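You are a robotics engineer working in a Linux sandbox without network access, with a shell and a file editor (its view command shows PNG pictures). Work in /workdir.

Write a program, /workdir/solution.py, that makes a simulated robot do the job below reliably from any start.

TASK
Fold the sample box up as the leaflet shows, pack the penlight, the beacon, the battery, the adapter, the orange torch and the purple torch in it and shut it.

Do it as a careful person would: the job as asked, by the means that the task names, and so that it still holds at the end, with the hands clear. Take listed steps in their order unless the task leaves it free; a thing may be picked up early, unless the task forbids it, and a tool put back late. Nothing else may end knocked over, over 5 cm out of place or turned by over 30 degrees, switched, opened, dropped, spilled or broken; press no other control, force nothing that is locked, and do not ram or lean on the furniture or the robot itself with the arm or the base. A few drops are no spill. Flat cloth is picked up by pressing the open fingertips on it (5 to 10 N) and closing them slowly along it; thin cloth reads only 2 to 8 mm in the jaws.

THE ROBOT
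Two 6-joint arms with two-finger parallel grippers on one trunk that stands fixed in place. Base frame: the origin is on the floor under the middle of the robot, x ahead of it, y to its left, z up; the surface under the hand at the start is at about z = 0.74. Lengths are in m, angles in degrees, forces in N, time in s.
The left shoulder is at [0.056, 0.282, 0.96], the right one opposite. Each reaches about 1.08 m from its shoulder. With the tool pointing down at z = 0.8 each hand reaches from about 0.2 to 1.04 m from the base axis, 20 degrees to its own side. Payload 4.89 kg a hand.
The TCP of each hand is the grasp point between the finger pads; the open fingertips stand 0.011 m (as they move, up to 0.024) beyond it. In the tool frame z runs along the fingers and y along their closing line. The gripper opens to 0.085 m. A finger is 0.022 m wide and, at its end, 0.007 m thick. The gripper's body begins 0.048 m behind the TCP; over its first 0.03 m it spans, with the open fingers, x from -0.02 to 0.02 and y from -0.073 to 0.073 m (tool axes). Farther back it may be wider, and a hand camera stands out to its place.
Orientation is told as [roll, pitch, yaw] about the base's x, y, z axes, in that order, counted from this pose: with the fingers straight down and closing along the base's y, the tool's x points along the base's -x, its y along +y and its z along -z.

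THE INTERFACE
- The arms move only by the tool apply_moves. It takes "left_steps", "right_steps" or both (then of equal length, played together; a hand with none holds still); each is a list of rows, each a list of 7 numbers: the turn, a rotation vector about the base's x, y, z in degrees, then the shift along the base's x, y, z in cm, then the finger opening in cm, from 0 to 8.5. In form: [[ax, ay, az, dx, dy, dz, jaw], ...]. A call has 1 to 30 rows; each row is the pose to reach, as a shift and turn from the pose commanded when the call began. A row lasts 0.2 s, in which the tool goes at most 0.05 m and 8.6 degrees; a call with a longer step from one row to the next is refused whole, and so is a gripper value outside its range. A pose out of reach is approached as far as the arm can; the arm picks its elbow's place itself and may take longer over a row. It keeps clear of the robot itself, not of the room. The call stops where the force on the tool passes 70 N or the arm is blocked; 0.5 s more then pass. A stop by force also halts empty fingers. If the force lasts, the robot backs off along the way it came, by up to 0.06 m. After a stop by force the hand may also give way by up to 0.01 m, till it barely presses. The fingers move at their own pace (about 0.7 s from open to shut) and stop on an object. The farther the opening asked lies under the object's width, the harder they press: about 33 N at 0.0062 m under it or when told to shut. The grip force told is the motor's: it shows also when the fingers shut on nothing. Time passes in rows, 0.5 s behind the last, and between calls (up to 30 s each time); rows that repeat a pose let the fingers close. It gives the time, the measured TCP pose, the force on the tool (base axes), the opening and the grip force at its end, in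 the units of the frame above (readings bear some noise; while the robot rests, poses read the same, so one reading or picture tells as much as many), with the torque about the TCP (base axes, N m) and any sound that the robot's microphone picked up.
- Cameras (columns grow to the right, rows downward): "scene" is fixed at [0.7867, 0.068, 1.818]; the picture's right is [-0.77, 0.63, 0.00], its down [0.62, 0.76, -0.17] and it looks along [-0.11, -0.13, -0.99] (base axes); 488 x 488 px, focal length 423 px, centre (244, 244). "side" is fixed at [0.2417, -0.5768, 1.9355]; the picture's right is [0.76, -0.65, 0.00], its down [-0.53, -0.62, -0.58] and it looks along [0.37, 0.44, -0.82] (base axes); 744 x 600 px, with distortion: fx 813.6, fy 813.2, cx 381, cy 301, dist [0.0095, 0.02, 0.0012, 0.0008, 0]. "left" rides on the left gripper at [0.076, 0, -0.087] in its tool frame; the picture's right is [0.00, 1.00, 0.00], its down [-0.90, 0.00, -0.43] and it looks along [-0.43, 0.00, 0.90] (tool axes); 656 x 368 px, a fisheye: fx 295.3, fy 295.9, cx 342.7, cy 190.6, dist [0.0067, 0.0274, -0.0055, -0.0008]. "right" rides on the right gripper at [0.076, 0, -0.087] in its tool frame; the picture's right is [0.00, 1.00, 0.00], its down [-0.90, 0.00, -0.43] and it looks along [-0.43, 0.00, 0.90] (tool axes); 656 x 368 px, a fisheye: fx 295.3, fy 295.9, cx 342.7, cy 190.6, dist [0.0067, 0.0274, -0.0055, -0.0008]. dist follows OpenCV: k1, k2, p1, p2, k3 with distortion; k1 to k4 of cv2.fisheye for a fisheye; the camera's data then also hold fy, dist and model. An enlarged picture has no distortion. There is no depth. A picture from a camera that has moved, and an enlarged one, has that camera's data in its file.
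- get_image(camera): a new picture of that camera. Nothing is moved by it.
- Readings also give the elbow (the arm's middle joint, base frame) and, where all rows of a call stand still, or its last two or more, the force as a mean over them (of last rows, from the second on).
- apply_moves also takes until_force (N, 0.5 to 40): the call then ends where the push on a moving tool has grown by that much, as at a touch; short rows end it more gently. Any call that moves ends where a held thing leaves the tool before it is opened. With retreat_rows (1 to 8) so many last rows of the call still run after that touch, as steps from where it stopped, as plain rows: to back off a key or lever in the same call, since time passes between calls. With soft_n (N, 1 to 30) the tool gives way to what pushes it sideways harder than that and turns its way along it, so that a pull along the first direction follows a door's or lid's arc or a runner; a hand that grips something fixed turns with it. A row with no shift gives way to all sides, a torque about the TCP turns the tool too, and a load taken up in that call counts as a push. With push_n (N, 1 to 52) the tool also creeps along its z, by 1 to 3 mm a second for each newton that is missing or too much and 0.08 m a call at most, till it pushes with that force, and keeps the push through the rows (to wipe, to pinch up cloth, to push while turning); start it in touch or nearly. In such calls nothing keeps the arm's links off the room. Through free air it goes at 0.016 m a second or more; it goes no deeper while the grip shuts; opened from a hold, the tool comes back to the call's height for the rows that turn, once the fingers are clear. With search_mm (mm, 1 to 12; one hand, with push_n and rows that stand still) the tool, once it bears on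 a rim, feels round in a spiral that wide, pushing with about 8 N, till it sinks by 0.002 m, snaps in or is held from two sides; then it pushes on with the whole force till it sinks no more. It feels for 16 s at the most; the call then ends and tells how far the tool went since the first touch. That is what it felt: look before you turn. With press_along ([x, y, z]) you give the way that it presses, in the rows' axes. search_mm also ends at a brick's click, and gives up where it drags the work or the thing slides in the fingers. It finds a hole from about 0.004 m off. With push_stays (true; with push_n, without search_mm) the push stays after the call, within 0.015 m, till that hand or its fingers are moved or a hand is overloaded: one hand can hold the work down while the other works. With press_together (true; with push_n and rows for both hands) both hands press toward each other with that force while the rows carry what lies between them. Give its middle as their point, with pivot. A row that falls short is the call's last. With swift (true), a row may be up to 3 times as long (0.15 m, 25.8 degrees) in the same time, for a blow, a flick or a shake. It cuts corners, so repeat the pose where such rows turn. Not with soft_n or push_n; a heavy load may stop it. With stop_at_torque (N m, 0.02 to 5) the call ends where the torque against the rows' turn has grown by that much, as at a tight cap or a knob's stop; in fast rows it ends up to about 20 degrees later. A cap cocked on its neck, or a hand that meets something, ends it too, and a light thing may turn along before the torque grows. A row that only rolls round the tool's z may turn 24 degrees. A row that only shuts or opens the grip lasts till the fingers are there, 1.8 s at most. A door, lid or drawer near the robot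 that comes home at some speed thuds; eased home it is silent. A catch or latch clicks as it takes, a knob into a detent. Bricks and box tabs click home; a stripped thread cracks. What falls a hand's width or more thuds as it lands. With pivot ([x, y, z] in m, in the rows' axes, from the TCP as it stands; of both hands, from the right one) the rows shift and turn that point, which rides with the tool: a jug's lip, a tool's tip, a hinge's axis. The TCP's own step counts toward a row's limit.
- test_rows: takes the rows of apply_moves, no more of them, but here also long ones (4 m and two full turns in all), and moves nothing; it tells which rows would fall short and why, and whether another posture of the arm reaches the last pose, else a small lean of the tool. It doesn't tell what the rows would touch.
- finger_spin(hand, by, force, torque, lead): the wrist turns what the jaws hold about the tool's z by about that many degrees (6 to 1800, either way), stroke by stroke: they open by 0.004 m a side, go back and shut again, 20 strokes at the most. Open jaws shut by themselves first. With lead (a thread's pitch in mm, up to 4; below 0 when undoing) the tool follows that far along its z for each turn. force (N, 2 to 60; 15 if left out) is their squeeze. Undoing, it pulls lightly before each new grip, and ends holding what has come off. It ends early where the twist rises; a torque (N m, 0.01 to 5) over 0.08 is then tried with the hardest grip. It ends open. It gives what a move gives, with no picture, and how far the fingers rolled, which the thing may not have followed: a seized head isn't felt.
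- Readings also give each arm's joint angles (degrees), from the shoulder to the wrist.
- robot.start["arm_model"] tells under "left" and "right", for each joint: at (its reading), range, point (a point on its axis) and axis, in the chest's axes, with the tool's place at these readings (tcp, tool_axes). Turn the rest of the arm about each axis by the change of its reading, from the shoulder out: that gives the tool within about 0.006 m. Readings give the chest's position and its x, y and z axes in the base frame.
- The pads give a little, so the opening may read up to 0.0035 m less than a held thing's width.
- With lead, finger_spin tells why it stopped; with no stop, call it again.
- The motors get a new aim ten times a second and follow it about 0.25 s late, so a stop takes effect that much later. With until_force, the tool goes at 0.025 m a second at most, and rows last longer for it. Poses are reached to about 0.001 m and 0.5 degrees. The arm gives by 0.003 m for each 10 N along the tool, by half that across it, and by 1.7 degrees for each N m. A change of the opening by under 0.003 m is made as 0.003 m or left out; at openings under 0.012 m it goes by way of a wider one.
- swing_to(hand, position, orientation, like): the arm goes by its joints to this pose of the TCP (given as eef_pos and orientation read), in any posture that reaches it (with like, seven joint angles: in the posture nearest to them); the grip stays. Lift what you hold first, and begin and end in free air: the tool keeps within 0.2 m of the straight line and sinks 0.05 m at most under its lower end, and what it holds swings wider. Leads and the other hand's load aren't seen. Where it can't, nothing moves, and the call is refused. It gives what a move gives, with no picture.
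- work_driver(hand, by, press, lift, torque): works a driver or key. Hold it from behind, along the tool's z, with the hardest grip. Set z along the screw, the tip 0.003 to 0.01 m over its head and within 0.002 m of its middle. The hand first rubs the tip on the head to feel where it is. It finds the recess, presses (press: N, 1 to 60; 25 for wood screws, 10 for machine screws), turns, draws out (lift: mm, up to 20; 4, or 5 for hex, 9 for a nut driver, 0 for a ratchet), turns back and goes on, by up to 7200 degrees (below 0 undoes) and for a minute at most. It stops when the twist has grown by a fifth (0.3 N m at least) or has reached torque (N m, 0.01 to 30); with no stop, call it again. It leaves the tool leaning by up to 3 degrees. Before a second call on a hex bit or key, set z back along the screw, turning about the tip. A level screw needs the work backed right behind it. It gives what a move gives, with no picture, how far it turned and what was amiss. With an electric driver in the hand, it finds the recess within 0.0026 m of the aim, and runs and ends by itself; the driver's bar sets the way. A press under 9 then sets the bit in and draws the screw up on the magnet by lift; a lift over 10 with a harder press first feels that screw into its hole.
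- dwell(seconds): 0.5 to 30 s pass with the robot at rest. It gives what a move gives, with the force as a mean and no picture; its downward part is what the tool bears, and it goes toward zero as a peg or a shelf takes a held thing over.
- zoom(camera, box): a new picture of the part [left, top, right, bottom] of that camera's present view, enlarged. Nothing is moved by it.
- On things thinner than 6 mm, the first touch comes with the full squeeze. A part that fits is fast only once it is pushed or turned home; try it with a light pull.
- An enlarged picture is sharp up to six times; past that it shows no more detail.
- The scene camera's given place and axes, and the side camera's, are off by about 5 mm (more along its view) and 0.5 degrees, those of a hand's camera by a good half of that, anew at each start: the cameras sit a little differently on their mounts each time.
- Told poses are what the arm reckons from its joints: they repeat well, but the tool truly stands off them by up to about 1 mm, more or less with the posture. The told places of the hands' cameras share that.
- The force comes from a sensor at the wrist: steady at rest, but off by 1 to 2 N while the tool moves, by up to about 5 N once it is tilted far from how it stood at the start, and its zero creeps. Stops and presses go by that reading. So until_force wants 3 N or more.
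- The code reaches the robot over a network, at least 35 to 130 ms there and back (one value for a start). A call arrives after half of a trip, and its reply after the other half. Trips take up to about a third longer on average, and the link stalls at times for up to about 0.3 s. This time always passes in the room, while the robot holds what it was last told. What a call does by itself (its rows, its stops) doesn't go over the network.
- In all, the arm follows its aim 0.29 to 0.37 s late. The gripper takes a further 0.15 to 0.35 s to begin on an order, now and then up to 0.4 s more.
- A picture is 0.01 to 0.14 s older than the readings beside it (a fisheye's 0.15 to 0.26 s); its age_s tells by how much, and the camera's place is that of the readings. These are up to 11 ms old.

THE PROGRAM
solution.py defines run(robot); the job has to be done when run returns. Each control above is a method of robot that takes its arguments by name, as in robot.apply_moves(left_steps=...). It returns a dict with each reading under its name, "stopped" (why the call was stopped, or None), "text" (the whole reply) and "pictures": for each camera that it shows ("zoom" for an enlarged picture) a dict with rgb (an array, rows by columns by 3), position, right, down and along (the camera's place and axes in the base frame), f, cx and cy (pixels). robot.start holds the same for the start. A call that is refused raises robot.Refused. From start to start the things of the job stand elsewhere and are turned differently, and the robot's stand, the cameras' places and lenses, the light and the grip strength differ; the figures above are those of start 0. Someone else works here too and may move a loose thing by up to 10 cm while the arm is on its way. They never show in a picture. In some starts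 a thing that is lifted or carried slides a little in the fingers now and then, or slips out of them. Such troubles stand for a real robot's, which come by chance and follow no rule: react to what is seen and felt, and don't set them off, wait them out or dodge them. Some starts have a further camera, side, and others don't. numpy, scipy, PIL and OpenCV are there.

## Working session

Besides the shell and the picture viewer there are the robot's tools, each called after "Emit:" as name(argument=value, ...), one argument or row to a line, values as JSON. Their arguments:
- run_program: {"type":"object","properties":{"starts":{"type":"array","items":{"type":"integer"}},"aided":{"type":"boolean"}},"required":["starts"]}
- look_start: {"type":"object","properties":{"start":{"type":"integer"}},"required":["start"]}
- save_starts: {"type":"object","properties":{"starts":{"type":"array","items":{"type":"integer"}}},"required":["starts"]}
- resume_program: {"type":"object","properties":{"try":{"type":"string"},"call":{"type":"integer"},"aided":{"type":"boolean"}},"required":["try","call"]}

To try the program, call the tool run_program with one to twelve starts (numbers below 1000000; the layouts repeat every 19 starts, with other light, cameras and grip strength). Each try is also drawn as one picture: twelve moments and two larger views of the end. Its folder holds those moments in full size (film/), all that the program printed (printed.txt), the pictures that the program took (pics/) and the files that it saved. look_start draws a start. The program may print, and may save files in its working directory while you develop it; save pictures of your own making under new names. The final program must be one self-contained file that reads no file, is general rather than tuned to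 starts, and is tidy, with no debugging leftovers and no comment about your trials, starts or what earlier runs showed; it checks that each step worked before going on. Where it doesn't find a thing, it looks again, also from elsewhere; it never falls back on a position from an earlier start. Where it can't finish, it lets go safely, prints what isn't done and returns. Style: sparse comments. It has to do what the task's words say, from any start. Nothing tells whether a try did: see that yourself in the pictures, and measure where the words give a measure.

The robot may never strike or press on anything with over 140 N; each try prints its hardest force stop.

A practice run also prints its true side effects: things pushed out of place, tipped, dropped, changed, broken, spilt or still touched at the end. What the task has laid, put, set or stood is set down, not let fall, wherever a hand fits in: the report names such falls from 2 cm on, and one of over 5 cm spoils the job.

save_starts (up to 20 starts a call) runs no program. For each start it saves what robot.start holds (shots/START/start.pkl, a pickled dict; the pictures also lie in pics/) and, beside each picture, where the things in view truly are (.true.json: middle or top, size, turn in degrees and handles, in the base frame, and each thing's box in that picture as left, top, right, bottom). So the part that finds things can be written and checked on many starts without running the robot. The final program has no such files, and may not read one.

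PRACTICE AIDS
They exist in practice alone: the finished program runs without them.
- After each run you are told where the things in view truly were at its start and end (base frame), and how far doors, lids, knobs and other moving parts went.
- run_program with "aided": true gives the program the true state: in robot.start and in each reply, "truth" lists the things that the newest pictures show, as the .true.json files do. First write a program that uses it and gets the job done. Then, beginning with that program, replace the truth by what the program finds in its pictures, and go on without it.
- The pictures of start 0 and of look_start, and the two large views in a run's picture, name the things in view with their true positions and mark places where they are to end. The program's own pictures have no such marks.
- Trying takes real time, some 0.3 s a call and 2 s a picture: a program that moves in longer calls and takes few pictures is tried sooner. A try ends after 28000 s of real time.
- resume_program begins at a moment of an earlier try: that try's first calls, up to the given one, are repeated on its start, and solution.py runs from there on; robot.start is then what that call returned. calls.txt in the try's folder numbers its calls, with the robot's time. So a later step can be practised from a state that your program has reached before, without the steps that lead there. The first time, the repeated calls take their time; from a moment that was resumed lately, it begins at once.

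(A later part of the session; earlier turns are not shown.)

```bash
cd /workdir/dev; cat b_vis.py e_bench.py h_run.py
```

```text
# Colours are log ratios less those of the table: warm is red over blue, green is green over both.
CARD_WARM, WHITE = 0.54, (0.16, 0, 0.3)


class Camera:
    """What is learnt of a hand camera: the table's colour in it and how it sits on its mount."""

    def __init__(self):
        self.table, self.mount = None, np.zeros(6)


class View:
    def __init__(self, picture, camera):
        self.data, self.camera = picture, camera
        self.axes = np.array([picture['right'], picture['down'], picture['along']], float)
        self.position = np.array(picture['position'], float)
        log = np.log(cv2.GaussianBlur(picture['rgb'].astype(np.float32), (0, 0), 0.8) + 4)
        red, green, blue = cv2.split(log)
        self.colour = np.dstack([red - blue, green - (red + blue) / 2, (red + green + blue) / 3])
        self.size = self.colour.shape[:2]
        if camera.table is None:
            camera.table = self.table_colour()
        self.colour -= camera.table
        self.colour[picture['rgb'].min(-1) > 235] = WHITE
        warm, green, light = cv2.split(self.colour)
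        neutral = (abs(green) < 0.09) & (light > -1.0)
        self.card = neutral & (warm > CARD_WARM * 0.6) & (warm < CARD_WARM * 1.5)
        self.table = neutral & (abs(warm) < 0.085)
        self.beyond = neutral & (warm < CARD_WARM * 0.55)

    def table_colour(self):
        """The bluest colour that covers much of the work area."""
        grid = np.mgrid[0.5:1:0.005, -0.5:0.4:0.005].reshape(2, -1).T
        seen = self.sample(self.colour, self.project(np.c_[grid, np.full(len(grid), TABLE)]))
        seen = seen[seen[:, 2] > np.log(60)]
        counts, edges = np.histogram(seen[:, 0], np.arange(-1, 1, 0.04))
        warm = edges[np.argmax(counts > 0.3 * counts.max())] + 0.03
        return np.median(seen[abs(seen[:, 0] - warm) < 0.07], 0)

    def project(self, points, mount=None):
        mount = self.camera.mount if mount is None else mount
        ray = ((points - self.position) @ self.axes.T - mount[:3]) @ Rotation.from_rotvec(mount[3:]).as_matrix()
        radius = np.hypot(ray[..., 0], ray[..., 1]) + 1e-9
        angle = np.minimum(np.arctan2(radius, ray[..., 2]), 1.5)
        scale = angle * np.polyval([*self.data['dist'][::-1], 1], angle ** 2) / radius
        return np.stack([self.data['cx'] + self.data['f'] * scale * ray[..., 0],
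                         self.data['cy'] + self.data['fy'] * scale * ray[..., 1]], -1)

    @staticmethod
    def sample(image, pixels):
        """The image's values at these pixels, 0 outside it."""
        flat = pixels.reshape(-1, 2).astype(np.float32)
        padded = np.resize(flat, (len(flat) // 1000 + 1, 1000, 2))
        values = cv2.remap(image.astype(np.float32), padded, None, cv2.INTER_LINEAR)
        return values.reshape(-1, *image.shape[2:])[:len(flat)].reshape(*pixels.shape[:-1], *image.shape[2:])

    def plan(self, image, corner, shape, cell, height):
        """The image as seen from straight above on a level plane; rows run along x."""
        cells = np.moveaxis(np.indices(shape), 0, -1) * cell + corner
        return self.sample(image, self.project(np.dstack([cells, np.full(shape, TABLE + height)])))

    def silhouette(self, box, zoom=1):
        pixels = (self.project(box.folded()) + 0.5) * zoom - 0.5
        fixed = np.round(pixels * 8).astype(np.int32)
        mask = np.zeros(np.multiply(self.size, zoom), np.uint8)
        for under, over in zip(FACES[::2], FACES[1::2]):
            a, b = fixed[under], fixed[over]
            for shape in (a, b, *np.stack([a, b, np.roll(b, -1, 0), np.roll(a, -1, 0)], 1)):
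                cv2.fillPoly(mask, [shape], 1, shift=3)
        return mask

    def mismatch(self, box):
        inside = self.silhouette(box) > 0
        return (inside & self.beyond).sum() + (~inside & self.card).sum()

    def edges(self, box, reach):
        """Pair the box's silhouette with the card's edge against the table, up to reach pixels off."""
        pixels = self.project(box.folded())
        along = self.project(box.folded(OUTLINE + TANGENT * 0.001)) - pixels
        normal = along[:, ::-1] * (1, -1) / (np.linalg.norm(along, axis=1, keepdims=True) + 1e-9)
        mask = self.silhouette(box, 3)

        def covered(offset):
            return self.sample(mask, (pixels + normal * offset + 0.5) * 3 - 0.5) > 0.5

        normal *= np.where(covered(0.7), -1, 1)[:, None]
        index = np.flatnonzero(~covered(0.7) & ~covered(5) & covered(-0.7) & covered(-5))
        steps = np.arange(-reach - 4, reach + 4.1, 0.5)
        probes = pixels[index, None] + normal[index, None] * steps[:, None]
        card, table = self.sample(self.card, probes), self.sample(self.table, probes)
        warm = self.sample(self.colour[..., 0], probes) - CARD_WARM / 2
        here, after = warm[:, 8:-8], warm[:, 9:-7]
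        crossing = (here > 0) & (after <= 0) & (card[:, :-16] > 0.5) & (table[:, 16:] > 0.5)
        offsets = np.where(crossing, steps[8:-8] + 0.5 * here / np.maximum(here - after, 1e-6), np.inf)
        offset = offsets[np.arange(len(index)), np.argmin(abs(offsets), 1)]
        found = np.isfinite(offset)
        contradicted = ~found & ((table[:, 0] > 0.5) | (card[:, -1] > 0.5))
        kept = index[found]
        return kept, normal[kept], pixels[kept] + normal[kept] * offset[found, None], contradicted.sum()


def best_cover(evidence, polygons, yaws):
    """The place and turn at which the polygons best cover the evidence on a map, and end where it does."""
    middle = MAP_CORNER + 100 * MAP_CELL

    def best_at(yaw):
        inside = cover(polygon[:, :2] @ turn(UP, -yaw)[:2, :2] + middle for polygon in polygons)[:201, :201]
        pattern = 2.0 * inside - cv2.dilate(inside.astype(np.uint8), np.ones((11, 11)))
        scores = cv2.filter2D(evidence.astype(np.float32), -1, pattern, borderType=cv2.BORDER_CONSTANT)
        return scores.max(), *MAP_CORNER + MAP_CELL * vec(*np.unravel_index(scores.argmax(), MAP_SHAPE)), yaw

    return max(map(best_at, yaws))[1:]


def search_box(views, folds, yaws):
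    evidence = sum(view.plan(view.card * 1.0 - view.table, MAP_CORNER, MAP_SHAPE, MAP_CELL, 0.01) for view in views)
    return Box(*best_cover(np.clip(evidence, -1, 1), Box(0, 0, 0, folds).polygons(), yaws), folds)


def search_leaflet(bare, box):
    """The leaflet's foot, where it hides the table beyond the blank."""
    evidence = np.where(bare | cover(box.polygons()), -1, 1)
    evidence[:to_cells(box.origin)[0]] = -1
    foot = np.array([(0, -1), (0, 1), (0.3, 1), (0.3, -1)]) * Leaflet.HALF
    return Leaflet(*best_cover(evidence, [foot], range(-30, 31, 2)))


def fit_box(views, box, loose=(), calibrate=False, slack=0.03):
    """Refine the box's pose, its loose creases and, if asked, the cameras' mounts; None if it won't fit."""
    cameras = list(dict.fromkeys(view.camera for view in views)) if calibrate else []
    prior = np.r_[box.pose, [box.folds.get(name, 0) for name in loose], np.zeros(6 * len(cameras))]
    spread = np.r_[slack, slack, 8, [10] * len(loose), ([0.003] * 3 + [0.005] * 3) * len(cameras)]

    def unpack(state):
        values = prior + state * spread
        mounts = dict(zip(cameras, values[3 + len(loose):].reshape(-1, 6)))
        return Box(*values[:3], {**box.folds, **dict(zip(loose, values[3:]))}), mounts

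    def misfit(state):
        guess, mounts = unpack(state)
        points = guess.folded()
        return np.concatenate([((view.project(points[index], mounts.get(view.camera)) - edge) * normal).sum(1)
                               for view, (index, normal, edge, _) in zip(views, pairs)])

    state, fitted, unit = np.zeros(len(prior)), box, np.eye(len(prior))
    for reach in (24, 12, 6, 3):
        pairs = [view.edges(fitted, reach) for view in views]
        slopes = np.array([misfit(state + step * 0.01) - misfit(state - step * 0.01) for step in unit]).T * 50
        for _ in range(4):
            residual = misfit(state)
            weights = 0.25 / (1 + (residual * 4 / reach) ** 2)
            knowledge = slopes.T * weights @ slopes + unit
            state = state - np.linalg.solve(knowledge, slopes.T * weights @ residual + state)
        fitted, mounts = unpack(state)
        for camera, mount in mounts.items():
            camera.mount = mount
    matched, contradicted = sum(len(pair[0]) for pair in pairs), sum(pair[3] for pair in pairs)
    own = 3 + len(loose)
    error = np.sqrt(np.diag(np.linalg.inv(knowledge[:own, :own])))[:3] * spread[:3]
    fit_box.info = (matched, contradicted, error * (1e3, 1e3, 1), np.sqrt(np.mean(residual ** 2)), pairs) #DBG
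    sure = matched > 5 * contradicted and max(error[:2]) < 0.0015 and error[2] < 0.8
    return fitted if sure else None


SIDES, WINGS = ('near side', 'far side'), ('near wing', 'far wing')
EARS = ('near front ear', 'far front ear', 'near back ear', 'far back ear')
LID_UP = {'back': 40, 'lid': 1, 'flap': 46, 'near wing': 93, 'far wing': 93}
SPRUNG_OPEN = {**LID_UP, 'back': 60, 'lid': 55}


class Bench:
    """The two arms, and what is known of the box, the leaflet, the items and the bare table."""

    def __init__(self, robot):
        self.robot, self.arms = robot, [Arm(robot, side) for side in HANDS]
        self.box, self.leaflet, self.items, self.bare = None, None, {}, np.zeros(MAP_SHAPE, bool)

    @property
    def front(self):
        return self.arms[self.box.handed > 0]

    @property
    def back(self):
        return self.arms[self.box.handed < 0]

    def other(self, arm):
        return self.arms[arm is self.arms[0]]

    def at(self, point, tool, jaw=0):
        return tip_pose(self.box.world(point), tool, jaw)

    def offset(self, pose, by):
        return pose._replace(position=pose.position + self.box.axes @ by)

    def expect(self, folds):
        self.box = self.box.with_folds(folds)

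    def way(self, arm):
        """The side of the box, along its y, that this arm works from."""
        return -1 if arm is self.front else 1

    def obstacles(self, box=None):
        return np.vstack([thing.surface() for thing in (box or self.box, self.leaflet) if thing])

    def corners(self, start, end, load):
        """The way from start to end, clear of the leaflet and, with a load, round the raised lid."""
        if not self.leaflet:
            return np.array([start, end])
        ahead, aside = -0.035 - load / 2, Leaflet.HALF + 0.11
        exits = [(ahead, y, 0) for y in (-aside, aside, *self.leaflet.local([start, end])[:, 1])]
        round_lid = [(x, y, 0) for x in (-0.13, 0.13) for y in (0.06, 0.36)]
        nodes = np.vstack([start, end, self.leaflet.world(exits), self.box.world(round_lid)]) * (1, 1, 0)
        lines = np.linspace(nodes[:, None], nodes[None], 30)
        x, y, _ = self.leaflet.local(lines).T
        toll = 1 + 1000 * np.minimum(x - ahead, aside - abs(y)).clip(0)
        if load and self.box.folds.get('back', 0) > 15:
            toll += 4 * (abs(self.box.local(lines)[..., :2] - (0, 0.215)) < (0.125, 0.14)).all(-1).T
        _, before = shortest_path(toll.mean(-1) * cdist(nodes, nodes) + 0.005, indices=1, return_predecessors=True)
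        order = [0]
        while order[-1] != 1:
            order.append(before[order[-1]])
        return nodes[order]

    def route(self, arm, goal, load):
        """Poses on the way to the goal, which keep to this arm's side of the other hand."""
        corners = self.corners(arm.aim.position, goal.position, load)
        run = np.r_[0, np.cumsum(np.linalg.norm(np.diff(corners[:, :2], axis=0), axis=1) + 1e-6)]
        count = int(max(run[-1] / 0.035, turn_between(arm.aim, goal) / 8)) + 1
        path, way = [blend(arm.aim, goal, k / count) for k in range(count + 1)], self.way(arm)
        for k, pose in enumerate(path[1:-1], 1):
            pose.position[:2] = [np.interp(run[-1] * k / count, run, corners[:, i]) for i in (0, 1)]
            x, y, _ = (pose.position - self.other(arm).tip) @ self.box.axes
            if abs(x) < 0.125:
                path[k] = self.offset(pose, (0, way * max(0, 0.1 - way * y), 0))
        return path

    def travel(self, arm, goal, load=0):
        """Go up, across and down; load is the half length of what the hand holds."""
        path, obstacles, margin = self.route(arm, goal, load), self.obstacles(), 0.023 if load else 0.015
        heights = [pose.position[2] + max(overlap(pose, obstacles, 0.025, load) + margin, 0) for pose in path]
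        heights = np.maximum(maximum_filter1d(heights, 3), TABLE + 0.075)
        arm.move(*(arm.reachable(raised(pose, height - pose.position[2])) for pose, height in zip(path, heights)), goal)

    def hover(self, arm, point, yaw=0):
        self.travel(arm, arm.reachable(self.at(point, self.box.tool(yaw))))

    def park(self, arm, clear_of=None):
        way = self.way(arm)
        out, height = (0.30, 0.18) if arm is self.front else (0.40, 0.24)
        if clear_of:
            out = max(out, way * self.box.local(clear_of.position)[1] + 0.33)
        if np.linalg.norm(self.box.local(arm.tip) - (-0.02, way * out, height)) > 0.04:
            self.hover(arm, (-0.02, way * out, height))

    def note(self, views):
        """Map the bare table and keep the best sighting of each item in these views."""
        seen = [sight_items(view, self.box) for view in views]
        for name in KINDS:
            sightings = [sighting for found in seen for sighting in found[name]
                         if sighting.doubt < CLEAR_SIGHT or name not in self.items]
            if sightings:
                self.items[name] = min(sightings, key=lambda sighting: sighting.doubt + 0.004 * sighting.slant)
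        for view in views:
            self.bare |= view.plan(view.table, MAP_CORNER, MAP_SHAPE, MAP_CELL, 0) > 0.5

    def locate(self, *arms, unknown=(), or_else=(), slack=0.03):
        """Fit the box to new views, which it gives. Unknown creases may be at any angle; or_else is a second guess."""
        def likeliest(*changes):
            """The box as it is expected, unless one of the changes fits clearly better."""
            return min(box, *map(box.with_folds, changes),
                       key=lambda guess: sum(view.mismatch(guess) for view in views) + 100 * (guess is not box))

        for _ in range(3):
            views, box = [arm.look() for arm in arms], self.box
            box = likeliest(dict(or_else))
            for name in unknown:
                box = likeliest(*({name: angle} for angle in range(-40 * (name in EARS), 101, 10)))
            loose = [name for name, angle in box.folds.items() if angle not in (0, 90) or name in unknown]
            box = (fit_box(views, box, loose, slack=slack)
                   or fit_box(views, search_box(views, box.folds, box.pose[2] + np.arange(-45, 46, 3)), loose))
            if box:
                self.box = box
                return views
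            for arm in arms:
                arm.move(arm.reachable(raised(arm.aim, 0.05)))
        raise Failed('the box is not to be seen')

    def review(self, unknown=(), or_else=()):
        """Look the box and the items over from both sides."""
        for arm in self.arms:
            self.park(arm)
        self.note(self.locate(*self.arms, unknown=unknown, or_else=or_else))

    def hold(self, arm, y, force):
        """Pin the box to the table at y, leaning away from the other hand, which checks the place."""
        way, helper = self.way(arm), self.other(arm)
        for _ in range(3):
            tool = self.box.tool(-90 * way, lean_y=26 * way)
            self.travel(arm, self.at((0, y, 0.018), tool, 0.03))
            if arm.touch(self.at((0, y, -0.004), tool, 0.03)):
                arm.press(force, -UP)
                arm.pin(force)
            self.hover(helper, (0.02, y - 0.13 * way, 0.14))
            self.locate(helper)
            if np.linalg.norm(self.box.local(arm.tip) - (0, y, 0.005)) < 0.009:
                return
            self.let_go(arm)
        raise Failed('the box could not be held down')

    def let_go(self, arm):
        arm.withdraw(raised(arm.aim, 0.07), step=0.02)


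def find_blank(bench):
    """Find the blank, then view it from several sides to learn how the cameras sit."""
    views = [View(bench.robot.start['pictures'][arm.side], arm.camera) for arm in bench.arms]
    for x, y in ((0.6, 0.3), (0.72, 0.2), (0.5, 0.2), (0.6, 0.4)):
        bench.box = fit_box(views, search_box(views, {}, range(-180, 180, 3)), calibrate=True)
        if bench.box:
            for arm in bench.arms:
                bench.park(arm)
                views.append(arm.look())
            for arm, point, yaw in ((bench.front, (0.02, -0.02, 0.14), 0), (bench.front, (0, -0.12, 0.15), 90),
                                    (bench.back, (0, 0.27, 0.15), -90), (bench.back, (0.02, 0.18, 0.14), 0)):
                bench.hover(arm, point, yaw)
                views.append(arm.look())
            bench.box = fit_box(views, bench.box, calibrate=True)
        if bench.box:
            bench.note(views)
            bench.leaflet = search_leaflet(bench.bare, bench.box)
            return
        for arm in bench.arms:
            arm.move(Pose(vec(x, y * arm.outward, TABLE + 0.3), FINGERS_DOWN, 0))
        views = [arm.look() for arm in bench.arms]
    raise Failed('the blank is not to be seen')


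# what is done, by which function, and the creases that it leaves at any angle when it is broken off
STEPS = (
    ('finding the blank', find_blank, ()),
    ('making room', make_room, ()),
    ('folding up the sides', fold_sides, SIDES),
    ('folding in the ears', fold_ears, EARS),
    ('rolling the front wall', roll_front_wall, ('front', 'top', 'inner')),
    ('creasing the wings and the flap', crease_lid, (*WINGS, 'flap')),
    ('raising the back wall and the lid', raise_lid, ('back',)),
    ('packing', pack, ()),
    ('shutting the box', shut, ('back', 'lid')),
)


def succeeds(action, *arguments):
    try:
        action(*arguments)
    except Exception as error:
        print(f'Trouble: {error}')
        return False
    return True


def draw_back(arm):
    arm.wait(0.5)
    arm.sync()
    if arm.aim.jaw == 0 and arm.opening > 0.0015 and not holds(arm):
        arm.set_jaw(arm.opening + 0.012)
    arm.withdraw(arm.reachable(backed_off(arm.aim, 0.07)))


def release(bench):
    """Draw the hands back, the one that pins the box last, and put back what they hold."""
    for arm in sorted(bench.arms, key=lambda arm: arm.force[2]):
        succeeds(draw_back, arm)
    for arm in bench.arms:
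        succeeds(put_back, bench, arm)


def start_afresh(bench, creases):
    if bench.leaflet:
        bench.review(creases)
        if bench.box.folds.get('back', 0) < 15:
            make_room(bench)


def carry_out(bench, step, creases):
    """Do a step, starting it afresh after trouble; True if it got done."""
    for attempt in range(3):
        if (not attempt or succeeds(start_afresh, bench, creases)) and succeeds(step, bench):
            return True
        release(bench)
    return False


def run(robot):
    bench = Bench(robot)
    for index, (_, step, creases) in enumerate(STEPS):
        if not carry_out(bench, step, creases):
            print('Not done:', '; '.join(title for title, *_ in STEPS[index:]))
            return
    print('The box is folded, packed and shut.')
```

```bash
cd /workdir/dev; cat g_fold.py; cat z_dbg.py; cat t10.py m.py build.py
```

```text
def ray(out, degrees):
    c, s = cos_sin(degrees)
    return vec(*out, 0) * c + UP * s


class Edge:
    """A flat panel's free edge, worked on with the side of the shut fingertips."""

    def __init__(self, bench, arm, name, length, yaw=0):
        _, crease, self.out, _ = PANELS[name]
        self.bench, self.arm, self.length = bench, arm, length
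        self.crease, self.tool = vec(*crease, CARD / 2), bench.box.tool(yaw)

    def at(self, out, up, y=0):
        """The fingers' inner corner this far out from the crease and above it."""
        return self.bench.at(self.crease + vec(*self.out, 0) * (out + PAD) + (0, y, up), self.tool)

    def polar(self):
        spoke = self.bench.box.local(self.arm.tip) - self.crease
        out = spoke[:2] @ self.out - PAD
        return np.hypot(out, spoke[2]), np.degrees(np.arctan2(spoke[2], out))

    def peel(self, y, force, goals=(14, 33, 50)):
        """Press the edge towards its crease, so that friction lifts it."""
        arm, axes = self.arm, self.bench.box.axes
        self.bench.other(arm).pin(pull=0.3 * force * axes @ ray(self.out, 0))
        for gap in (0.004, 0.009):
            above, near, below, level = (self.at(self.length + gap, up, y) for up in (0.035, 0.008, -0.005, -0.001))
            self.bench.travel(arm, above)
            if not arm.touch(near, 6) and not arm.touch(below, 3, step=0.002):
                arm.move(level)
            if arm.tip[2] < TABLE + 0.0022:
                break
        if arm.tip[2] > TABLE + 0.008:
            raise Failed('something lies in the way of the fingers')
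        if not arm.touch(self.bench.offset(arm.aim, -(gap + 0.011) * ray(self.out, 0)), 5, step=0.002):
            return 0 #DBG
            return
        # pulling towards the robot makes the fingertips rise, so that pull is aimed downwards
        for level in sorted({min(8, force), force}):
            arm.press(level, axes @ -ray(self.out, 18 * (self.out[0] > 0)))
        off = self.polar()[0] - self.length - 0.001
        if abs(off) < 0.008:
            self.bench.box = self.bench.box.shifted(off * axes[:2, :2] @ self.out)
        radius, angle = self.polar()
        for goal in goals:
            turns = np.linspace(angle, goal, int(np.radians(abs(goal - angle)) * radius / 0.004) + 2)[1:]
            arc = [self.bench.offset(arm.aim, (ray(self.out, a) - ray(self.out, angle)) * radius) for a in turns]
            arm.press(force, axes @ -ray(self.out, (angle + goal) / 2), *arc)
            radius, angle = self.polar()
            if radius < 0.8 * self.length:
                break
        return off #DBG

    def against(self, angle, y):
        """The fingers against the panel's outer face when it stands at this angle."""
        c, s = cos_sin(angle)
        if angle <= 90:
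            return self.at(self.length * c + CARD / 2 * s, min(0.68 * self.length, self.length * s - 0.012), y)
        up = min(0.68 * self.length, 0.8 * self.length * s - CARD / 2 * c)
        return self.at((up + CARD / 2 * c) * c / s + CARD / 2 * s, up, y)

    def fold(self, peel_y, push_y, top, seconds, flat):
        """Lift the panel if it lies flat, then push it over to top; it springs back about half way."""
        arm, outside = self.arm, self.length + 0.007
        if flat:
            self.peel(peel_y, 21)
            arm.withdraw(self.at(outside + 0.002, 0.7 * self.length, peel_y), self.at(outside, 0.012, push_y),
                         self.at(outside - 0.002, 0.004, push_y), step=0.012)
        else:
            self.bench.travel(arm, self.at(outside, 0.004, push_y))
        arm.move(*(self.against(angle, push_y) for angle in (*range(28, top, 9), top)), step=0.008, rest=1)
        if seconds:
            arm.wait(seconds)
        clear = self.at(self.length * cos_sin(0.45 * top)[0], 0.68 * self.length, push_y)
        arm.move(*(self.against(angle, push_y) for angle in range(top - 10, 90, -15)), clear, step=0.012)
        arm.withdraw(raised(clear, 0.04), step=0.03)


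def fold_panels(bench, arm, plans, lookout):
    """Fold each panel till it is seen to rest at its least angle or more."""
    due = list(plans)
    for attempt in range(4):
        for name in due:
            length, yaw, peel_y, push_y, top, seconds, least = plans[name]
            flat = bench.box.folds.get(name, 0) < 15
            Edge(bench, arm, name, length, yaw).fold(peel_y, push_y, top + 3 * attempt * (not flat), seconds, flat)
            bench.expect({name: least + 6})
            if name in SIDES:
                bench.expect({name.replace('side', ear): -38 for ear in ('front ear', 'back ear')})
        bench.hover(arm, *lookout)
        bench.locate(arm, unknown=due, slack=0.001)
        due = [name for name in due if bench.box.folds[name] < plans[name][-1]]
        if not due:
            return
    raise Failed(' and '.join(due) + ' would not stay folded')


def fold_sides(bench):
    bench.hold(bench.back, 0.008, 42)
    plans = {name: (WALL, 0, -0.005, -0.062, 167, 10, 89) for name in SIDES}
    fold_panels(bench, bench.front, plans, ((0, -0.1, 0.13), 90))
    bench.let_go(bench.back)


def fold_ear(bench, arm, name, top):
    """The fingers start low and flat against the ear: a push higher up wedges its tip on the flat wall."""
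    side, crease, out, _ = PANELS[name]
    across = PANELS[side][2]
    upright, inward = ray(across, bench.box.folds[side]), ray(across, bench.box.folds[side] + 90)
    foot = vec(SIDE_X * across[0], crease[1], CARD / 2)

    def against(angle, gap=0):
        c, s = cos_sin(angle)
        yaw = np.interp(angle, (0, 45, 100), (0, 45, 0))
        normal = (vec(*out, 0) * s - inward * c) * (1, 1, 0)
        normal *= (CARD / 2 + gap + np.abs(cos_sin(angle - yaw)) @ (PAD, 0.008)) / np.linalg.norm(normal)
        hinge = foot + upright * np.interp(angle, (30, 55), (0.011, 0.02))
        point = hinge + (vec(*out, 0) * c + inward * s) * 0.038 + normal
        return bench.at(point, bench.box.tool(yaw * across[0] * out[1]))

    first = min(bench.box.folds[name], 0.5 * top)
    bench.travel(arm, against(first, 0.014))
    caught = arm.move(*map(against, np.linspace(first, top, 14)), step=0.012, rest=1, until_force=12)
    if not caught:
        arm.wait(10)
        arm.move(*map(against, np.linspace(top, 70, 6)), step=0.015)
    arm.withdraw(raised(arm.aim, 0.06), step=0.025)
    bench.expect({name: 0 if caught else 0.59 * top})


def fold_ears(bench):
    for arm, ear, top in ((bench.front, 'front ear', 151), (bench.back, 'back ear', 160)):
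        holder, way, due = bench.other(arm), bench.way(arm), ['near ' + ear, 'far ' + ear]
        bench.park(arm)
        bench.hold(holder, -0.02 * way, 30)
        for _ in range(4):
            for name in due:
                fold_ear(bench, arm, name, top)
            bench.hover(arm, (0, 0.1 * way, 0.13), -90 * way)
            bench.locate(arm, unknown=due)
            due = [name for name in due if bench.box.folds[name] < 55]
            if not due:
                break
        else:
            raise Failed(' and '.join(due) + ' would not stay folded')
        bench.let_go(holder)
    bench.park(bench.front)


def roll_front_wall(bench):
    """Raise the front wall, roll the inner wall over the ears and press its tabs into the slots."""
    arm = bench.front
    bench.hold(bench.back, 0.037, 40)
    upright, leaning = bench.box.tool(90), bench.box.tool(90, lean_y=9)

    def path(tool, *points):
        return [bench.at((0, y / 1000, z / 1000), tool) for y, z in points]

    if sum(bench.box.folds.get(name, 0) for name in ('front', 'top', 'inner')) < 10:
        # a hard peel only cocks the edge, as it would go on to crease the inner wall before the wall's top
        Edge(bench, arm, 'top', -FRONT_EDGE - WALL_Y - WALL, 90).peel(0, 18, (14, 31))
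        arm.withdraw(*path(upright, (-206, 20), (-214, 14)), step=0.005)
    for attempt in range(3):
        Edge(bench, arm, 'front', -FRONT_EDGE - WALL_Y, 90).peel(0, 6)
        arm.withdraw(*path(upright, (-207, 55), (-212, 30), (-210, 6)), step=0.01)
        arm.move(*path(upright, (-201, 14), (-181, 44), (-156, 66), (-131, 79), (-111, 83), (-91, 83)), step=0.008)
        arm.move(*path(upright, (-76, 79), (-66, 70), (-58, 60), (-53, 51), (-50, 41), (-51, 30), (-54, 22)),
                 *path(leaning, (-49, 12), (-49, 6.5), (-66, 6.5)), step=0.004)
        for _ in range(2):
            arm.move(*path(leaning, (-66, 6.5), (-80.6 - attempt, 6.5)), step=0.002, rest=2)
            arm.move(*path(leaning, (-60, 6.5)), step=0.006)
        arm.move(*path(leaning, (-60, 70)), *path(upright, (-88, 70), (-88, 60)), step=0.012)
        arm.move(*path(upright, (-88, 44 - attempt)), step=0.002, rest=3)
        arm.withdraw(*path(upright, (-88, 90)))
        if arm.clicks >= 2:
            break
    else:
        raise Failed('the tabs did not click into their slots')
    bench.expect({name: 90 for name in (*SIDES, 'near front ear', 'far front ear', 'front', 'top', 'inner')})
    bench.let_go(bench.back)
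    bench.park(bench.back)


def crease_lid(bench):
    """Crease the wings and the flap while the table backs the lid. The flap's spring will hold it shut."""
    bench.hold(bench.front, 0.2, 42)
    plans = {name: (FLAP, 0, 0.215, 0.275, 158, 10, 87) for name in WINGS[::-1]}
    plans['flap'] = (FLAP, -90, 0, 0, 92, 0, 38)
    fold_panels(bench, bench.back, plans, ((0, 0.34, 0.13), -90))
    bench.let_go(bench.front)


def behind_lid(bench, angle, reach=None):
    """The fingers against the lid's outside; the angle is that of the back wall and the lid together."""
    lean = np.interp(angle, (20, 50, 100, 160), (46, 35, 35, 12))
    reach = np.interp(angle, (100, 140), (0.148, 0.065)) if reach is None else reach
    finger, across = ray((0, 1), 90 - lean), ray((0, 1), -lean)
    lid, normal = ray((0, 1), angle), ray((0, 1), angle - 90)
    hinge = vec(0, WALL_Y, CARD / 2) + WALL * ray((0, 1), min(angle, 90))
    if angle < 90 - lean:
        point = hinge + LID * lid - (LID - reach) * finger + (PAD + CARD / 2) * across
    else:
        point = hinge + reach * lid + normal * (CARD / 2 + PAD * abs(across @ normal))
    return bench.at(point, bench.box.tool(-90, lean_y=lean))


def lift_lid(bench):
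    """Swing the lid up by its flap, far enough for it to rest where fingers fit behind it."""
    arm, first = bench.back, bench.box.folds.get('back', 0)

    def at_flap(angle, jaw=0):
        flap = angle + np.interp(angle, (0, 35, 72), (68, 52, 38))
        point = vec(0, WALL_Y, CARD / 2) + (WALL + LID) * ray((0, 1), angle) + 0.019 * ray((0, 1), flap)
        return bench.at(point, bench.box.tool(lean_y=90 - flap), jaw)

    astride = bench.offset(at_flap(first, 0.04), 0.008 * ray((0, 1), first - 22))
    bench.travel(arm, backed_off(astride, 0.05))
    arm.move(astride, step=0.02)
    arm.move(at_flap(first, 0.025), at_flap(first), rest=4)
    arm.move(*map(at_flap, np.linspace(first, 72, 16)), step=0.02)
    arm.wait(6)
    arm.move(*map(at_flap, range(66, 25, -5)), step=0.02)
    arm.set_jaw(0.05)
    arm.move(backed_off(arm.aim, 0.05))
    bench.expect({'back': 25})


def push_lid(bench, poses):
    bench.travel(bench.back, bench.offset(poses[0], (0, 0.06, 0)))
    bench.back.move(*poses, step=0.02)


def lid_arc(bench, last):
    """The fingers' way from just behind the lid till it stands at this angle."""
    first = bench.box.folds['back'] + bench.box.folds.get('lid', 0) - 8
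    return [behind_lid(bench, angle) for angle in (*np.arange(first, last - 2, 4.5), last)]


def raise_lid(bench):
    arm = bench.back
    bench.hold(bench.front, -0.02, 25)
    for _ in range(4):
        lifted = bench.box.folds.get('back', 0) > 18
        if lifted:
            push_lid(bench, lid_arc(bench, 101))
            arm.wait(6)
            arm.move(*(behind_lid(bench, angle) for angle in range(95, 29, -5)), step=0.02)
            arm.move(bench.offset(arm.aim, (0, 0.05, 0)))
            bench.expect(LID_UP)
        else:
            lift_lid(bench)
        bench.park(arm)
        bench.locate(arm, unknown=['back'], slack=0.001)
        if lifted and bench.box.folds['back'] > 32:
            return bench.let_go(bench.front)
    raise Failed('the back wall would not stay up')


def tuck_flap(bench):
    """Lower the lid with one hand while the other steadies the box and turns the flap in."""
    front, back = bench.front, bench.back

    def corner(y, z, lean, side):
        """The front hand leaning outwards with its outer (-1) or inner (1) corner at y, z."""
        c, s = cos_sin(lean)
        return bench.at((0, y - side * PAD * c, z - side * PAD * s), bench.box.tool(90, lean_y=-lean))

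    def at_flap(lid, flap, lean):
        """The front hand against the flap's edge, with the flap pointing down by its angle."""
        _, y, z = vec(0, WALL_Y - CARD / 2, RIM) + LID * ray((0, 1), lid) + FLAP * ray((0, -1), -flap)
        under = min(0.027, z - 0.059)
        return corner(y + under * np.tan(np.radians(lean)), z - under, lean, 1)

    def lower(*angles, step):
        back.move(*(behind_lid(bench, angle) for angle in angles), step=step)

    for y in (-0.089, -0.0915, -0.0865):
        bench.travel(front, corner(y, 0.062, 40, -1))
        front.touch(corner(y, 0.045, 40, -1))
        front.press(15, -UP, push_stays=True)
        if abs(front.position[2] - corner(y, RIM, 40, -1).position[2]) < 0.0025:
            break
        bench.let_go(front)
    else:
        raise Failed('the front wall is not where it was seen')
    if bench.box.folds['lid'] < 30:
        push_lid(bench, lid_arc(bench, 153))
    else:
        # a lid that is bent already would come down on the ears, so the back wall is pushed upright first
        stages = (90, -0.018), (90, -0.006), (135, 0), (150, 0.012), (153, 0.03)
        push_lid(bench, [behind_lid(bench, *stage) for stage in stages])
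    front.withdraw(corner(y, 0.062, 40, -1), corner(-0.14, 0.07, 40, -1), corner(-0.13, 0.075, 0, 1))
    lower(158, 162, step=0.008)
    front.move(*(at_flap(159, angle, 0) for angle in (20, 30, 38, 45)), step=0.006)
    # the flap's edge has to slide down the finger as it turns in: that friction keeps the box from sliding
    stages = np.linspace((159, 45, 0, 162), (165, 88, 16, 171), 13)[1:]
    move_together(front, [at_flap(*stage[:3]) for stage in stages],
                  back, [behind_lid(bench, stage[3]) for stage in stages])
    lower(176, step=0.002)
    front.move(corner(-0.1, 0.062, 16, 1), corner(-0.13, 0.09, 16, 1), step=0.015)
    lower(180, step=0.002)
    front.move(corner(-0.13, 0.11, 16, 1), corner(-0.076, 0.1, 16, -1), corner(-0.076, 0.075, 16, -1), step=0.02)
    front.move(corner(-0.076, RIM, 16, -1), step=0.002, rest=2)
    back.withdraw(raised(back.aim, 0.06))
    front.withdraw(raised(front.aim, 0.06))


def shut(bench):
    for _ in range(3):
        bench.park(bench.back)
        bench.hover(bench.front, (0, -0.1, 0.15), 90)
        bench.locate(*bench.arms)
        tuck_flap(bench)
        bench.expect({name: 90 for name in PANELS if name != 'base'})
        bench.review(('lid', 'back'), or_else=SPRUNG_OPEN)
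        if bench.box.folds['lid'] + bench.box.folds['back'] > 176:
            return
    raise Failed('the lid would not stay shut')


# ---------------- development hooks ----------------
import base64, pickle, time, traceback
np.set_printoptions(precision=1, suppress=True, linewidth=220)
class _R:
    def __init__(s, r): s._r, s.calls, s.T, s.fresh, s.t = r, BASE_CALLS, {}, set(), 0; s._note(r.start)
    def _note(s, r):
        s.t = r.get('time', s.t)
        if 'left_contact_force' in r: s.last = r
        if r.get('truth'): s.fresh = set()
        for t in r.get('truth') or []:
            n = t['name'].replace('sample box ', '')
            if n == 'torch' and n in s.fresh and s.T[n]['centre'] != t['centre']: n = 'torch2'
            s.T[n] = t; s.fresh.add(n)
    def __getattr__(s, n):
        f = getattr(s._r, n)
        if n in ('start', 'Refused'): return f
        def g(**k):
            s.calls += 1; r = f(**k); s._note(r)
            st = r.get('stopped')
            if st and 'as was asked' not in st: P('STOP', st[:150], *[_B[0].box.local(r[h + '_eef_pos']) * 1e3 for h in HANDS if h in st and _B[0].box])
            for l in r.get('text', '').split('\n'):
                if 'heard' in l or 'short' in l: P(l[:150])
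            return r
        return g
_B = [None, 0, ('side',)]
FINE = (8,)
def P(*a, lvl=0):
    line = f'[{_B[0].robot.calls} {_B[0].robot.t:.0f}s] ' + ' '.join(map(str, a))
    with open('log.txt', 'a') as f: f.write(line + '\n')
def _short(n): return ''.join(w[0] for w in n.split()) if ' ' in n else n
def _true_folds(b):
    r = b.robot; near, far = ('left', 'right')[::b.box.handed]
    m = lambda n: n.replace(near, 'near').replace(far, 'far').replace('lid wing', 'wing').replace('lid flap', 'flap').replace('wall top', 'top').replace(' wall', '')
    return {m(n): r.T[n]['now'] for n in r.fresh if 'now' in r.T[n]}
def _wrap(owner, name, after):
    f = owner[name] if isinstance(owner, dict) else getattr(owner, name)
    def g(*a, **k):
        out = f(*a, **k); after(out, *a, **k); return out
    owner.__setitem__(name, g) if isinstance(owner, dict) else setattr(owner, name, g)
def _located(out, b, *a, **k):
    r = b.robot; t = _true_folds(b); e = ''
    if 'sample box' in r.fresh: e = f"err {(b.box.pose[:2] - r.T['sample box']['centre'][:2]) @ b.box.axes[:2, :2] * 1e3}"
    P('locate', b.box.pose * (1e3, 1e3, 1), e, 'm%d c%d' % fit_box.info[:2], *[f"{_short(n)}={b.box.folds.get(n, 0):.0f}/{t.get(n, np.nan):.0f}" for n in PANELS if b.box.folds.get(n, 0) not in (0, 90) or abs(t.get(n, b.box.folds.get(n, 0)) - b.box.folds.get(n, 0)) > 2])
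_wrap(Bench, 'locate', _located)
_wrap(globals(), 'fit_box', lambda out, *a, **k: setattr(fit_box, 'info', fit_box.info) or (out is None and P('nofit', *fit_box.info[:3])))
def _moved(out, arm, rows, **how):
    b = _B[0]
    o = np.array(b.robot.last[b.other(arm).side + '_contact_force'])
    if b.box is not None and (VERBOSE or np.linalg.norm(arm.force) > 12 and 'push_n' not in how):
        P('  mv', arm.side[0], len(rows), 'tip', b.box.local(arm.tip) * 1e3, 'f', arm.force @ b.box.axes, 'j%.0f' % (arm.opening * 1e3), *how, *(['o', o @ b.box.axes] if np.linalg.norm(o) > 8 else []), lvl=1)
_wrap(Arm, 'send', _moved)
_send = Arm.send
def _fine(arm, rows, **how):
    b = _B[0]
    if VERBOSE < 2 or how or _B[1] not in FINE or np.linalg.norm(rows[0].position - rows[min(1, len(rows) - 1)].position) > 0.0085: return _send(arm, rows, **how)
    for i in range(0, len(rows), 4):
        st = _send(arm, rows[i:i + 4])
        b.robot.get_image(camera='scene'); t = _true_folds(b)
        P('     ', *[f'{_short(n)}={v:.0f}' for n, v in sorted(t.items()) if abs(v) > 1], 'y=%.0f' % (1e3 * b.box.local(b.robot.T['sample box']['centre'])[1]))
        if st: return st
Arm.send = _fine
_together = move_together
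def move_together(a, ra, c, rc):
    b = _B[0]; n = 2 if VERBOSE > 1 else 30
    for i in range(0, len(ra), n):
        _together(a, ra[i:i + n], c, rc[i:i + n]); _moved(None, a, ra); _moved(None, c, rc)
        if VERBOSE > 1:
            b.robot.get_image(camera='scene'); t = _true_folds(b); P('     ', *[f'{_short(n)}={v:.0f}' for n, v in sorted(t.items()) if abs(v) > 1], 'y=%.0f' % (1e3 * b.box.local(b.robot.T['sample box']['centre'])[1]))
_wrap(Edge, 'peel', lambda out, e, *a: P('peel edge %.1f end %.1f/%.0f' % (out * 1e3, (e.polar()[0] - e.length) * 1e3, e.polar()[1])))
def _found(out, b, name):
    r = b.robot; ts = [r.T[n] for n in r.fresh if n.rstrip('2') == name.split()[-1]]
    e = min(((out.centre - t['centre'][:2]) * 1e3 for t in ts), key=np.linalg.norm) if ts else ''
    P('found', name, out.centre * 1e3, 'err', e, 'size', measure_patch.sizes[out.slant] * 1e3, 'slant %.2f doubt %.1f' % (out.slant, out.doubt * 1e3))
_wrap(globals(), 'find_item', _found)
_wrap(globals(), 'pick_up', lambda out, b, n, **k: P('picked', n, out[0].side, 'w%.1f' % (out[0].opening * 1e3)))
_wrap(globals(), 'set_down', lambda out, arm, pose, *a, **k: P('set', 'it', out, 'dz %.1f' % ((arm.position[2] - pose.position[2] - .06) * 1e3), 'w%.1f' % (arm.opening * 1e3)))
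_wrap(globals(), 'relocate', lambda out, b, n, *a: out and P('relocated', n, b.items[n].centre * 1e3))
_wrap(globals(), 'free_place', lambda out, b, n, sh: out is None and P('NO PLACE', n))
_wrap(globals(), 'slide_blank', lambda out, b, s: P('slid', s * 1e3))
def _survey(out, b, arm):
    r = b.robot; n = r.calls
    cv2.imwrite(f'floor{n:03d}.png', out[1].astype(np.uint8) * 255)
    P('survey', ''.join(k[0] if k[0] in 'ao' else k[:2] for k in KINDS if k in out[0]), *[f"{n[:3]}{np.round(b.box.local(r.T[n]['centre']) * 1e3).astype(int)}" for n in sorted(r.fresh) if n.rstrip('2') in ('penlight', 'beacon', 'battery', 'adapter', 'torch') and max(abs(b.box.local(r.T[n]['centre'])[:2])) < 0.1 and _new(n, r.T[n]['centre'])])
_seen = {}
def _new(n, c):
    n = n.rstrip('2'); old = _seen.setdefault(n, []); new = all(np.linalg.norm(np.subtract(c, o)) > 0.004 for o in old); old.append(c); return new
_wrap(globals(), 'survey_box', _survey)
_wrap(globals(), 'drag_home', lambda out, b, arm, c, s: P('slot DRAG', c * 1e3, np.multiply(s[:2], 1e3)))
_wrap(globals(), 'survey_box', lambda out, b, arm: len(out[0]) == 6 and P('extents', *[f"{n[:3]}{np.r_[v.mean(0) - KINDS[n].slot[:2], abs(v[:, 0]).max(), v[:, 1].min()] * 1e3}" for n, v in out[0].items() if len(v)]))
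_wrap(globals(), 'choose_slot', lambda out, n, *a: (max(abs(np.subtract(out, KINDS[n].slot))) > 0.003) and P('slot', n, np.multiply(out, (1e3, 1e3, 1))))
def _save(b, i):
    st = dict(i=i, calls=b.robot.calls, box=(tuple(b.box.pose), b.box.folds) if b.box else None, items={k: tuple(v) for k, v in b.items.items()}, bare=np.packbits(b.bare), leaflet=b.leaflet and tuple(b.leaflet.pose),
              arms=[(tuple(a.aim), a.camera.table, a.camera.mount) for a in b.arms])
    pickle.dump(st, open(f'state{i}.pkl', 'wb'))
def _load(b):
    st = pickle.loads(base64.b64decode(STATE)); b.box = Box(*st['box'][0], st['box'][1]); b.items = {k: Sighting(*v) for k, v in st['items'].items()}
    b.bare = np.unpackbits(st['bare'])[:b.bare.size].reshape(MAP_SHAPE) > 0
    b.leaflet = Leaflet(*st['leaflet']) if st.get('leaflet') else search_leaflet(b.bare, b.box)
    for a, (aim, table, mount) in zip(b.arms, st['arms']): a.aim = Pose(*aim) if 'RESYNC' not in globals() else a.aim._replace(jaw=0); a.camera.table = table; a.camera.mount = mount
    return st['i']
def _traced(step):
    def g(b):
        try: step(b)
        except Exception as error:
            P('FAILED', repr(error) if not isinstance(error, Failed) else error, [f'{f.name}:{f.lineno}' for f in traceback.extract_tb(error.__traceback__)][1:]); raise
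    return g
def run(robot):
    robot = _R(robot); b = _B[0] = Bench(robot); first = _load(b) if STATE else 0
    for i, (title, step, creases) in enumerate(STEPS[:LAST + 1]):
        if i < first: continue
        _save(b, i); P('==', i, title); _B[1] = i
        if 'RESYNC' in globals() and i == first:
            if i == 8: b.expect({name: 90 for name in PANELS if name != 'base'}); b.review(('lid', 'back'), or_else=SPRUNG_OPEN)
            else: b.review(creases)
        if not carry_out(b, _traced(step), creases): print('FAILED', title); return
        if i == 0: _located(None, b); P('mounts', [np.r_[a.camera.mount[:3] * 1e3, np.degrees(a.camera.mount[3:])] for a in b.arms], 'missing', [k for k in KINDS if k not in b.items])
    _save(b, LAST + 1); P('done'); print('done')
_wrap(globals(), 'pull_clear', lambda out, b, n: P('slot PULLED', n, b.items[n].centre * 1e3))
import sys, glob, json, pickle; sys.path.insert(0,'/workdir')
import solution; solution.P=lambda *a,**k:None
from solution import *
def load(run, state):
    st=pickle.load(open(f'/workdir/runs/{run}/state{state}.pkl','rb')); cams={}
    for h,(aim,t,m) in zip(HANDS,st['arms']): c=cams[h]=Camera(); c.table,c.mount=t,m
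    return st,cams
def view(f,cams):
    d=json.load(open(f[:-4]+'.json')); d['rgb']=cv2.imread(f)[...,::-1].copy()
    return View(d,cams[f[:-4].split('_')[-1]])
if __name__=='__main__':
    run=sys.argv[1]; st,cams=load(run,7); p=np.array([*map(float,sys.argv[2:4]),TABLE+0.02]); lo,hi=map(int,sys.argv[4:6]); ims=[]
    for f in sorted(glob.glob(f'/workdir/runs/{run}/pics/*t.png')):
        n=int(f.split('/')[-1][:3])
        if not lo<=n<=hi: continue
        v=view(f,cams); px=v.project(p[None])[0]
        if not(20<px[0]<636 and 20<px[1]<348): continue
        c=v.colour[int(px[1]),int(px[0])]; s=sight_items(v)['adapter']
        print(f.split('/')[-1], px.round(), np.round(c*100), v.data['rgb'][int(px[1]),int(px[0])], [(np.round(x.centre*1e3),round(x.doubt*1e3,1)) for x in s], 'table', np.round(np.median(v.colour[v.table],0)*100))
import sys, glob, cv2, numpy as np, os
# montage: m.py run cols size [patterns]
run = sorted(glob.glob(f'/workdir/runs/{sys.argv[1]}*'))[-1] if sys.argv[1] != 'last' else max(glob.glob('/workdir/runs/*'), key=os.path.getmtime)
cols = int(sys.argv[2]); W = int(sys.argv[3])
fs = [f for p in (sys.argv[4:] or ['s*.png']) for f in sorted(glob.glob(run + '/' + p)) if f.endswith('png')]
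ims = []
for f in fs:
    im = cv2.imread(f); im = cv2.resize(im, (W, int(im.shape[0] * W / im.shape[1])), interpolation=cv2.INTER_AREA if W < im.shape[1] else cv2.INTER_CUBIC)
    cv2.putText(im, os.path.basename(f)[:-4], (4, 16), 0, 0.55, (0, 0, 255), 2); ims.append(im)
rows = []
for i in range(0, len(ims), cols):
    r = ims[i:i + cols]; H = max(x.shape[0] for x in r)
    r = [np.pad(x, ((0, H - x.shape[0]), (0, 0), (0, 0))) for x in r] + [np.zeros((H, W, 3), np.uint8)] * (cols - len(r))
    rows.append(np.hstack(r))
cv2.imwrite('/workdir/tmp/a.png', np.vstack(rows)); print(run, len(ims))
# build.py final | build.py dev [last=8] [verbose=0] [run step]
import sys, glob, base64, pickle, py_compile
a = sys.argv[1:] + [None] * 6
src = ''.join(open(f'/workdir/dev/{f}.py').read() for f in ('a_geo', 'b_vis', 'c_items', 'd_arm', 'e_bench', 'f_carry', 'f_pack', 'g_fold', 'h_run'))
if a[0] == 'final':
    src = ''.join(l for l in src.splitlines(True) if '#DBG' not in l)
else:
    state, calls = '', 0
    if a[3]:
        d = sorted(glob.glob(f'/workdir/runs/{a[3]}*'))[0]; raw = open(f'{d}/state{a[4]}.pkl', 'rb').read(); state = base64.b64encode(raw).decode(); calls = pickle.loads(raw)['calls']
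        if a[5]: calls = int(a[5]); src += '\nRESYNC = 1'
        print('resume', d.split('/')[-1], calls)
    src += f'\nLAST, VERBOSE, BASE_CALLS, STATE = {int(a[1] or 8)}, {int(a[2] or 0)}, {calls}, {state!r}\n' + open('/workdir/dev/z_dbg.py').read()
open('/workdir/solution.py', 'w').write(src); py_compile.compile('/workdir/solution.py', doraise=True); print(len(src.splitlines()), 'lines')
```

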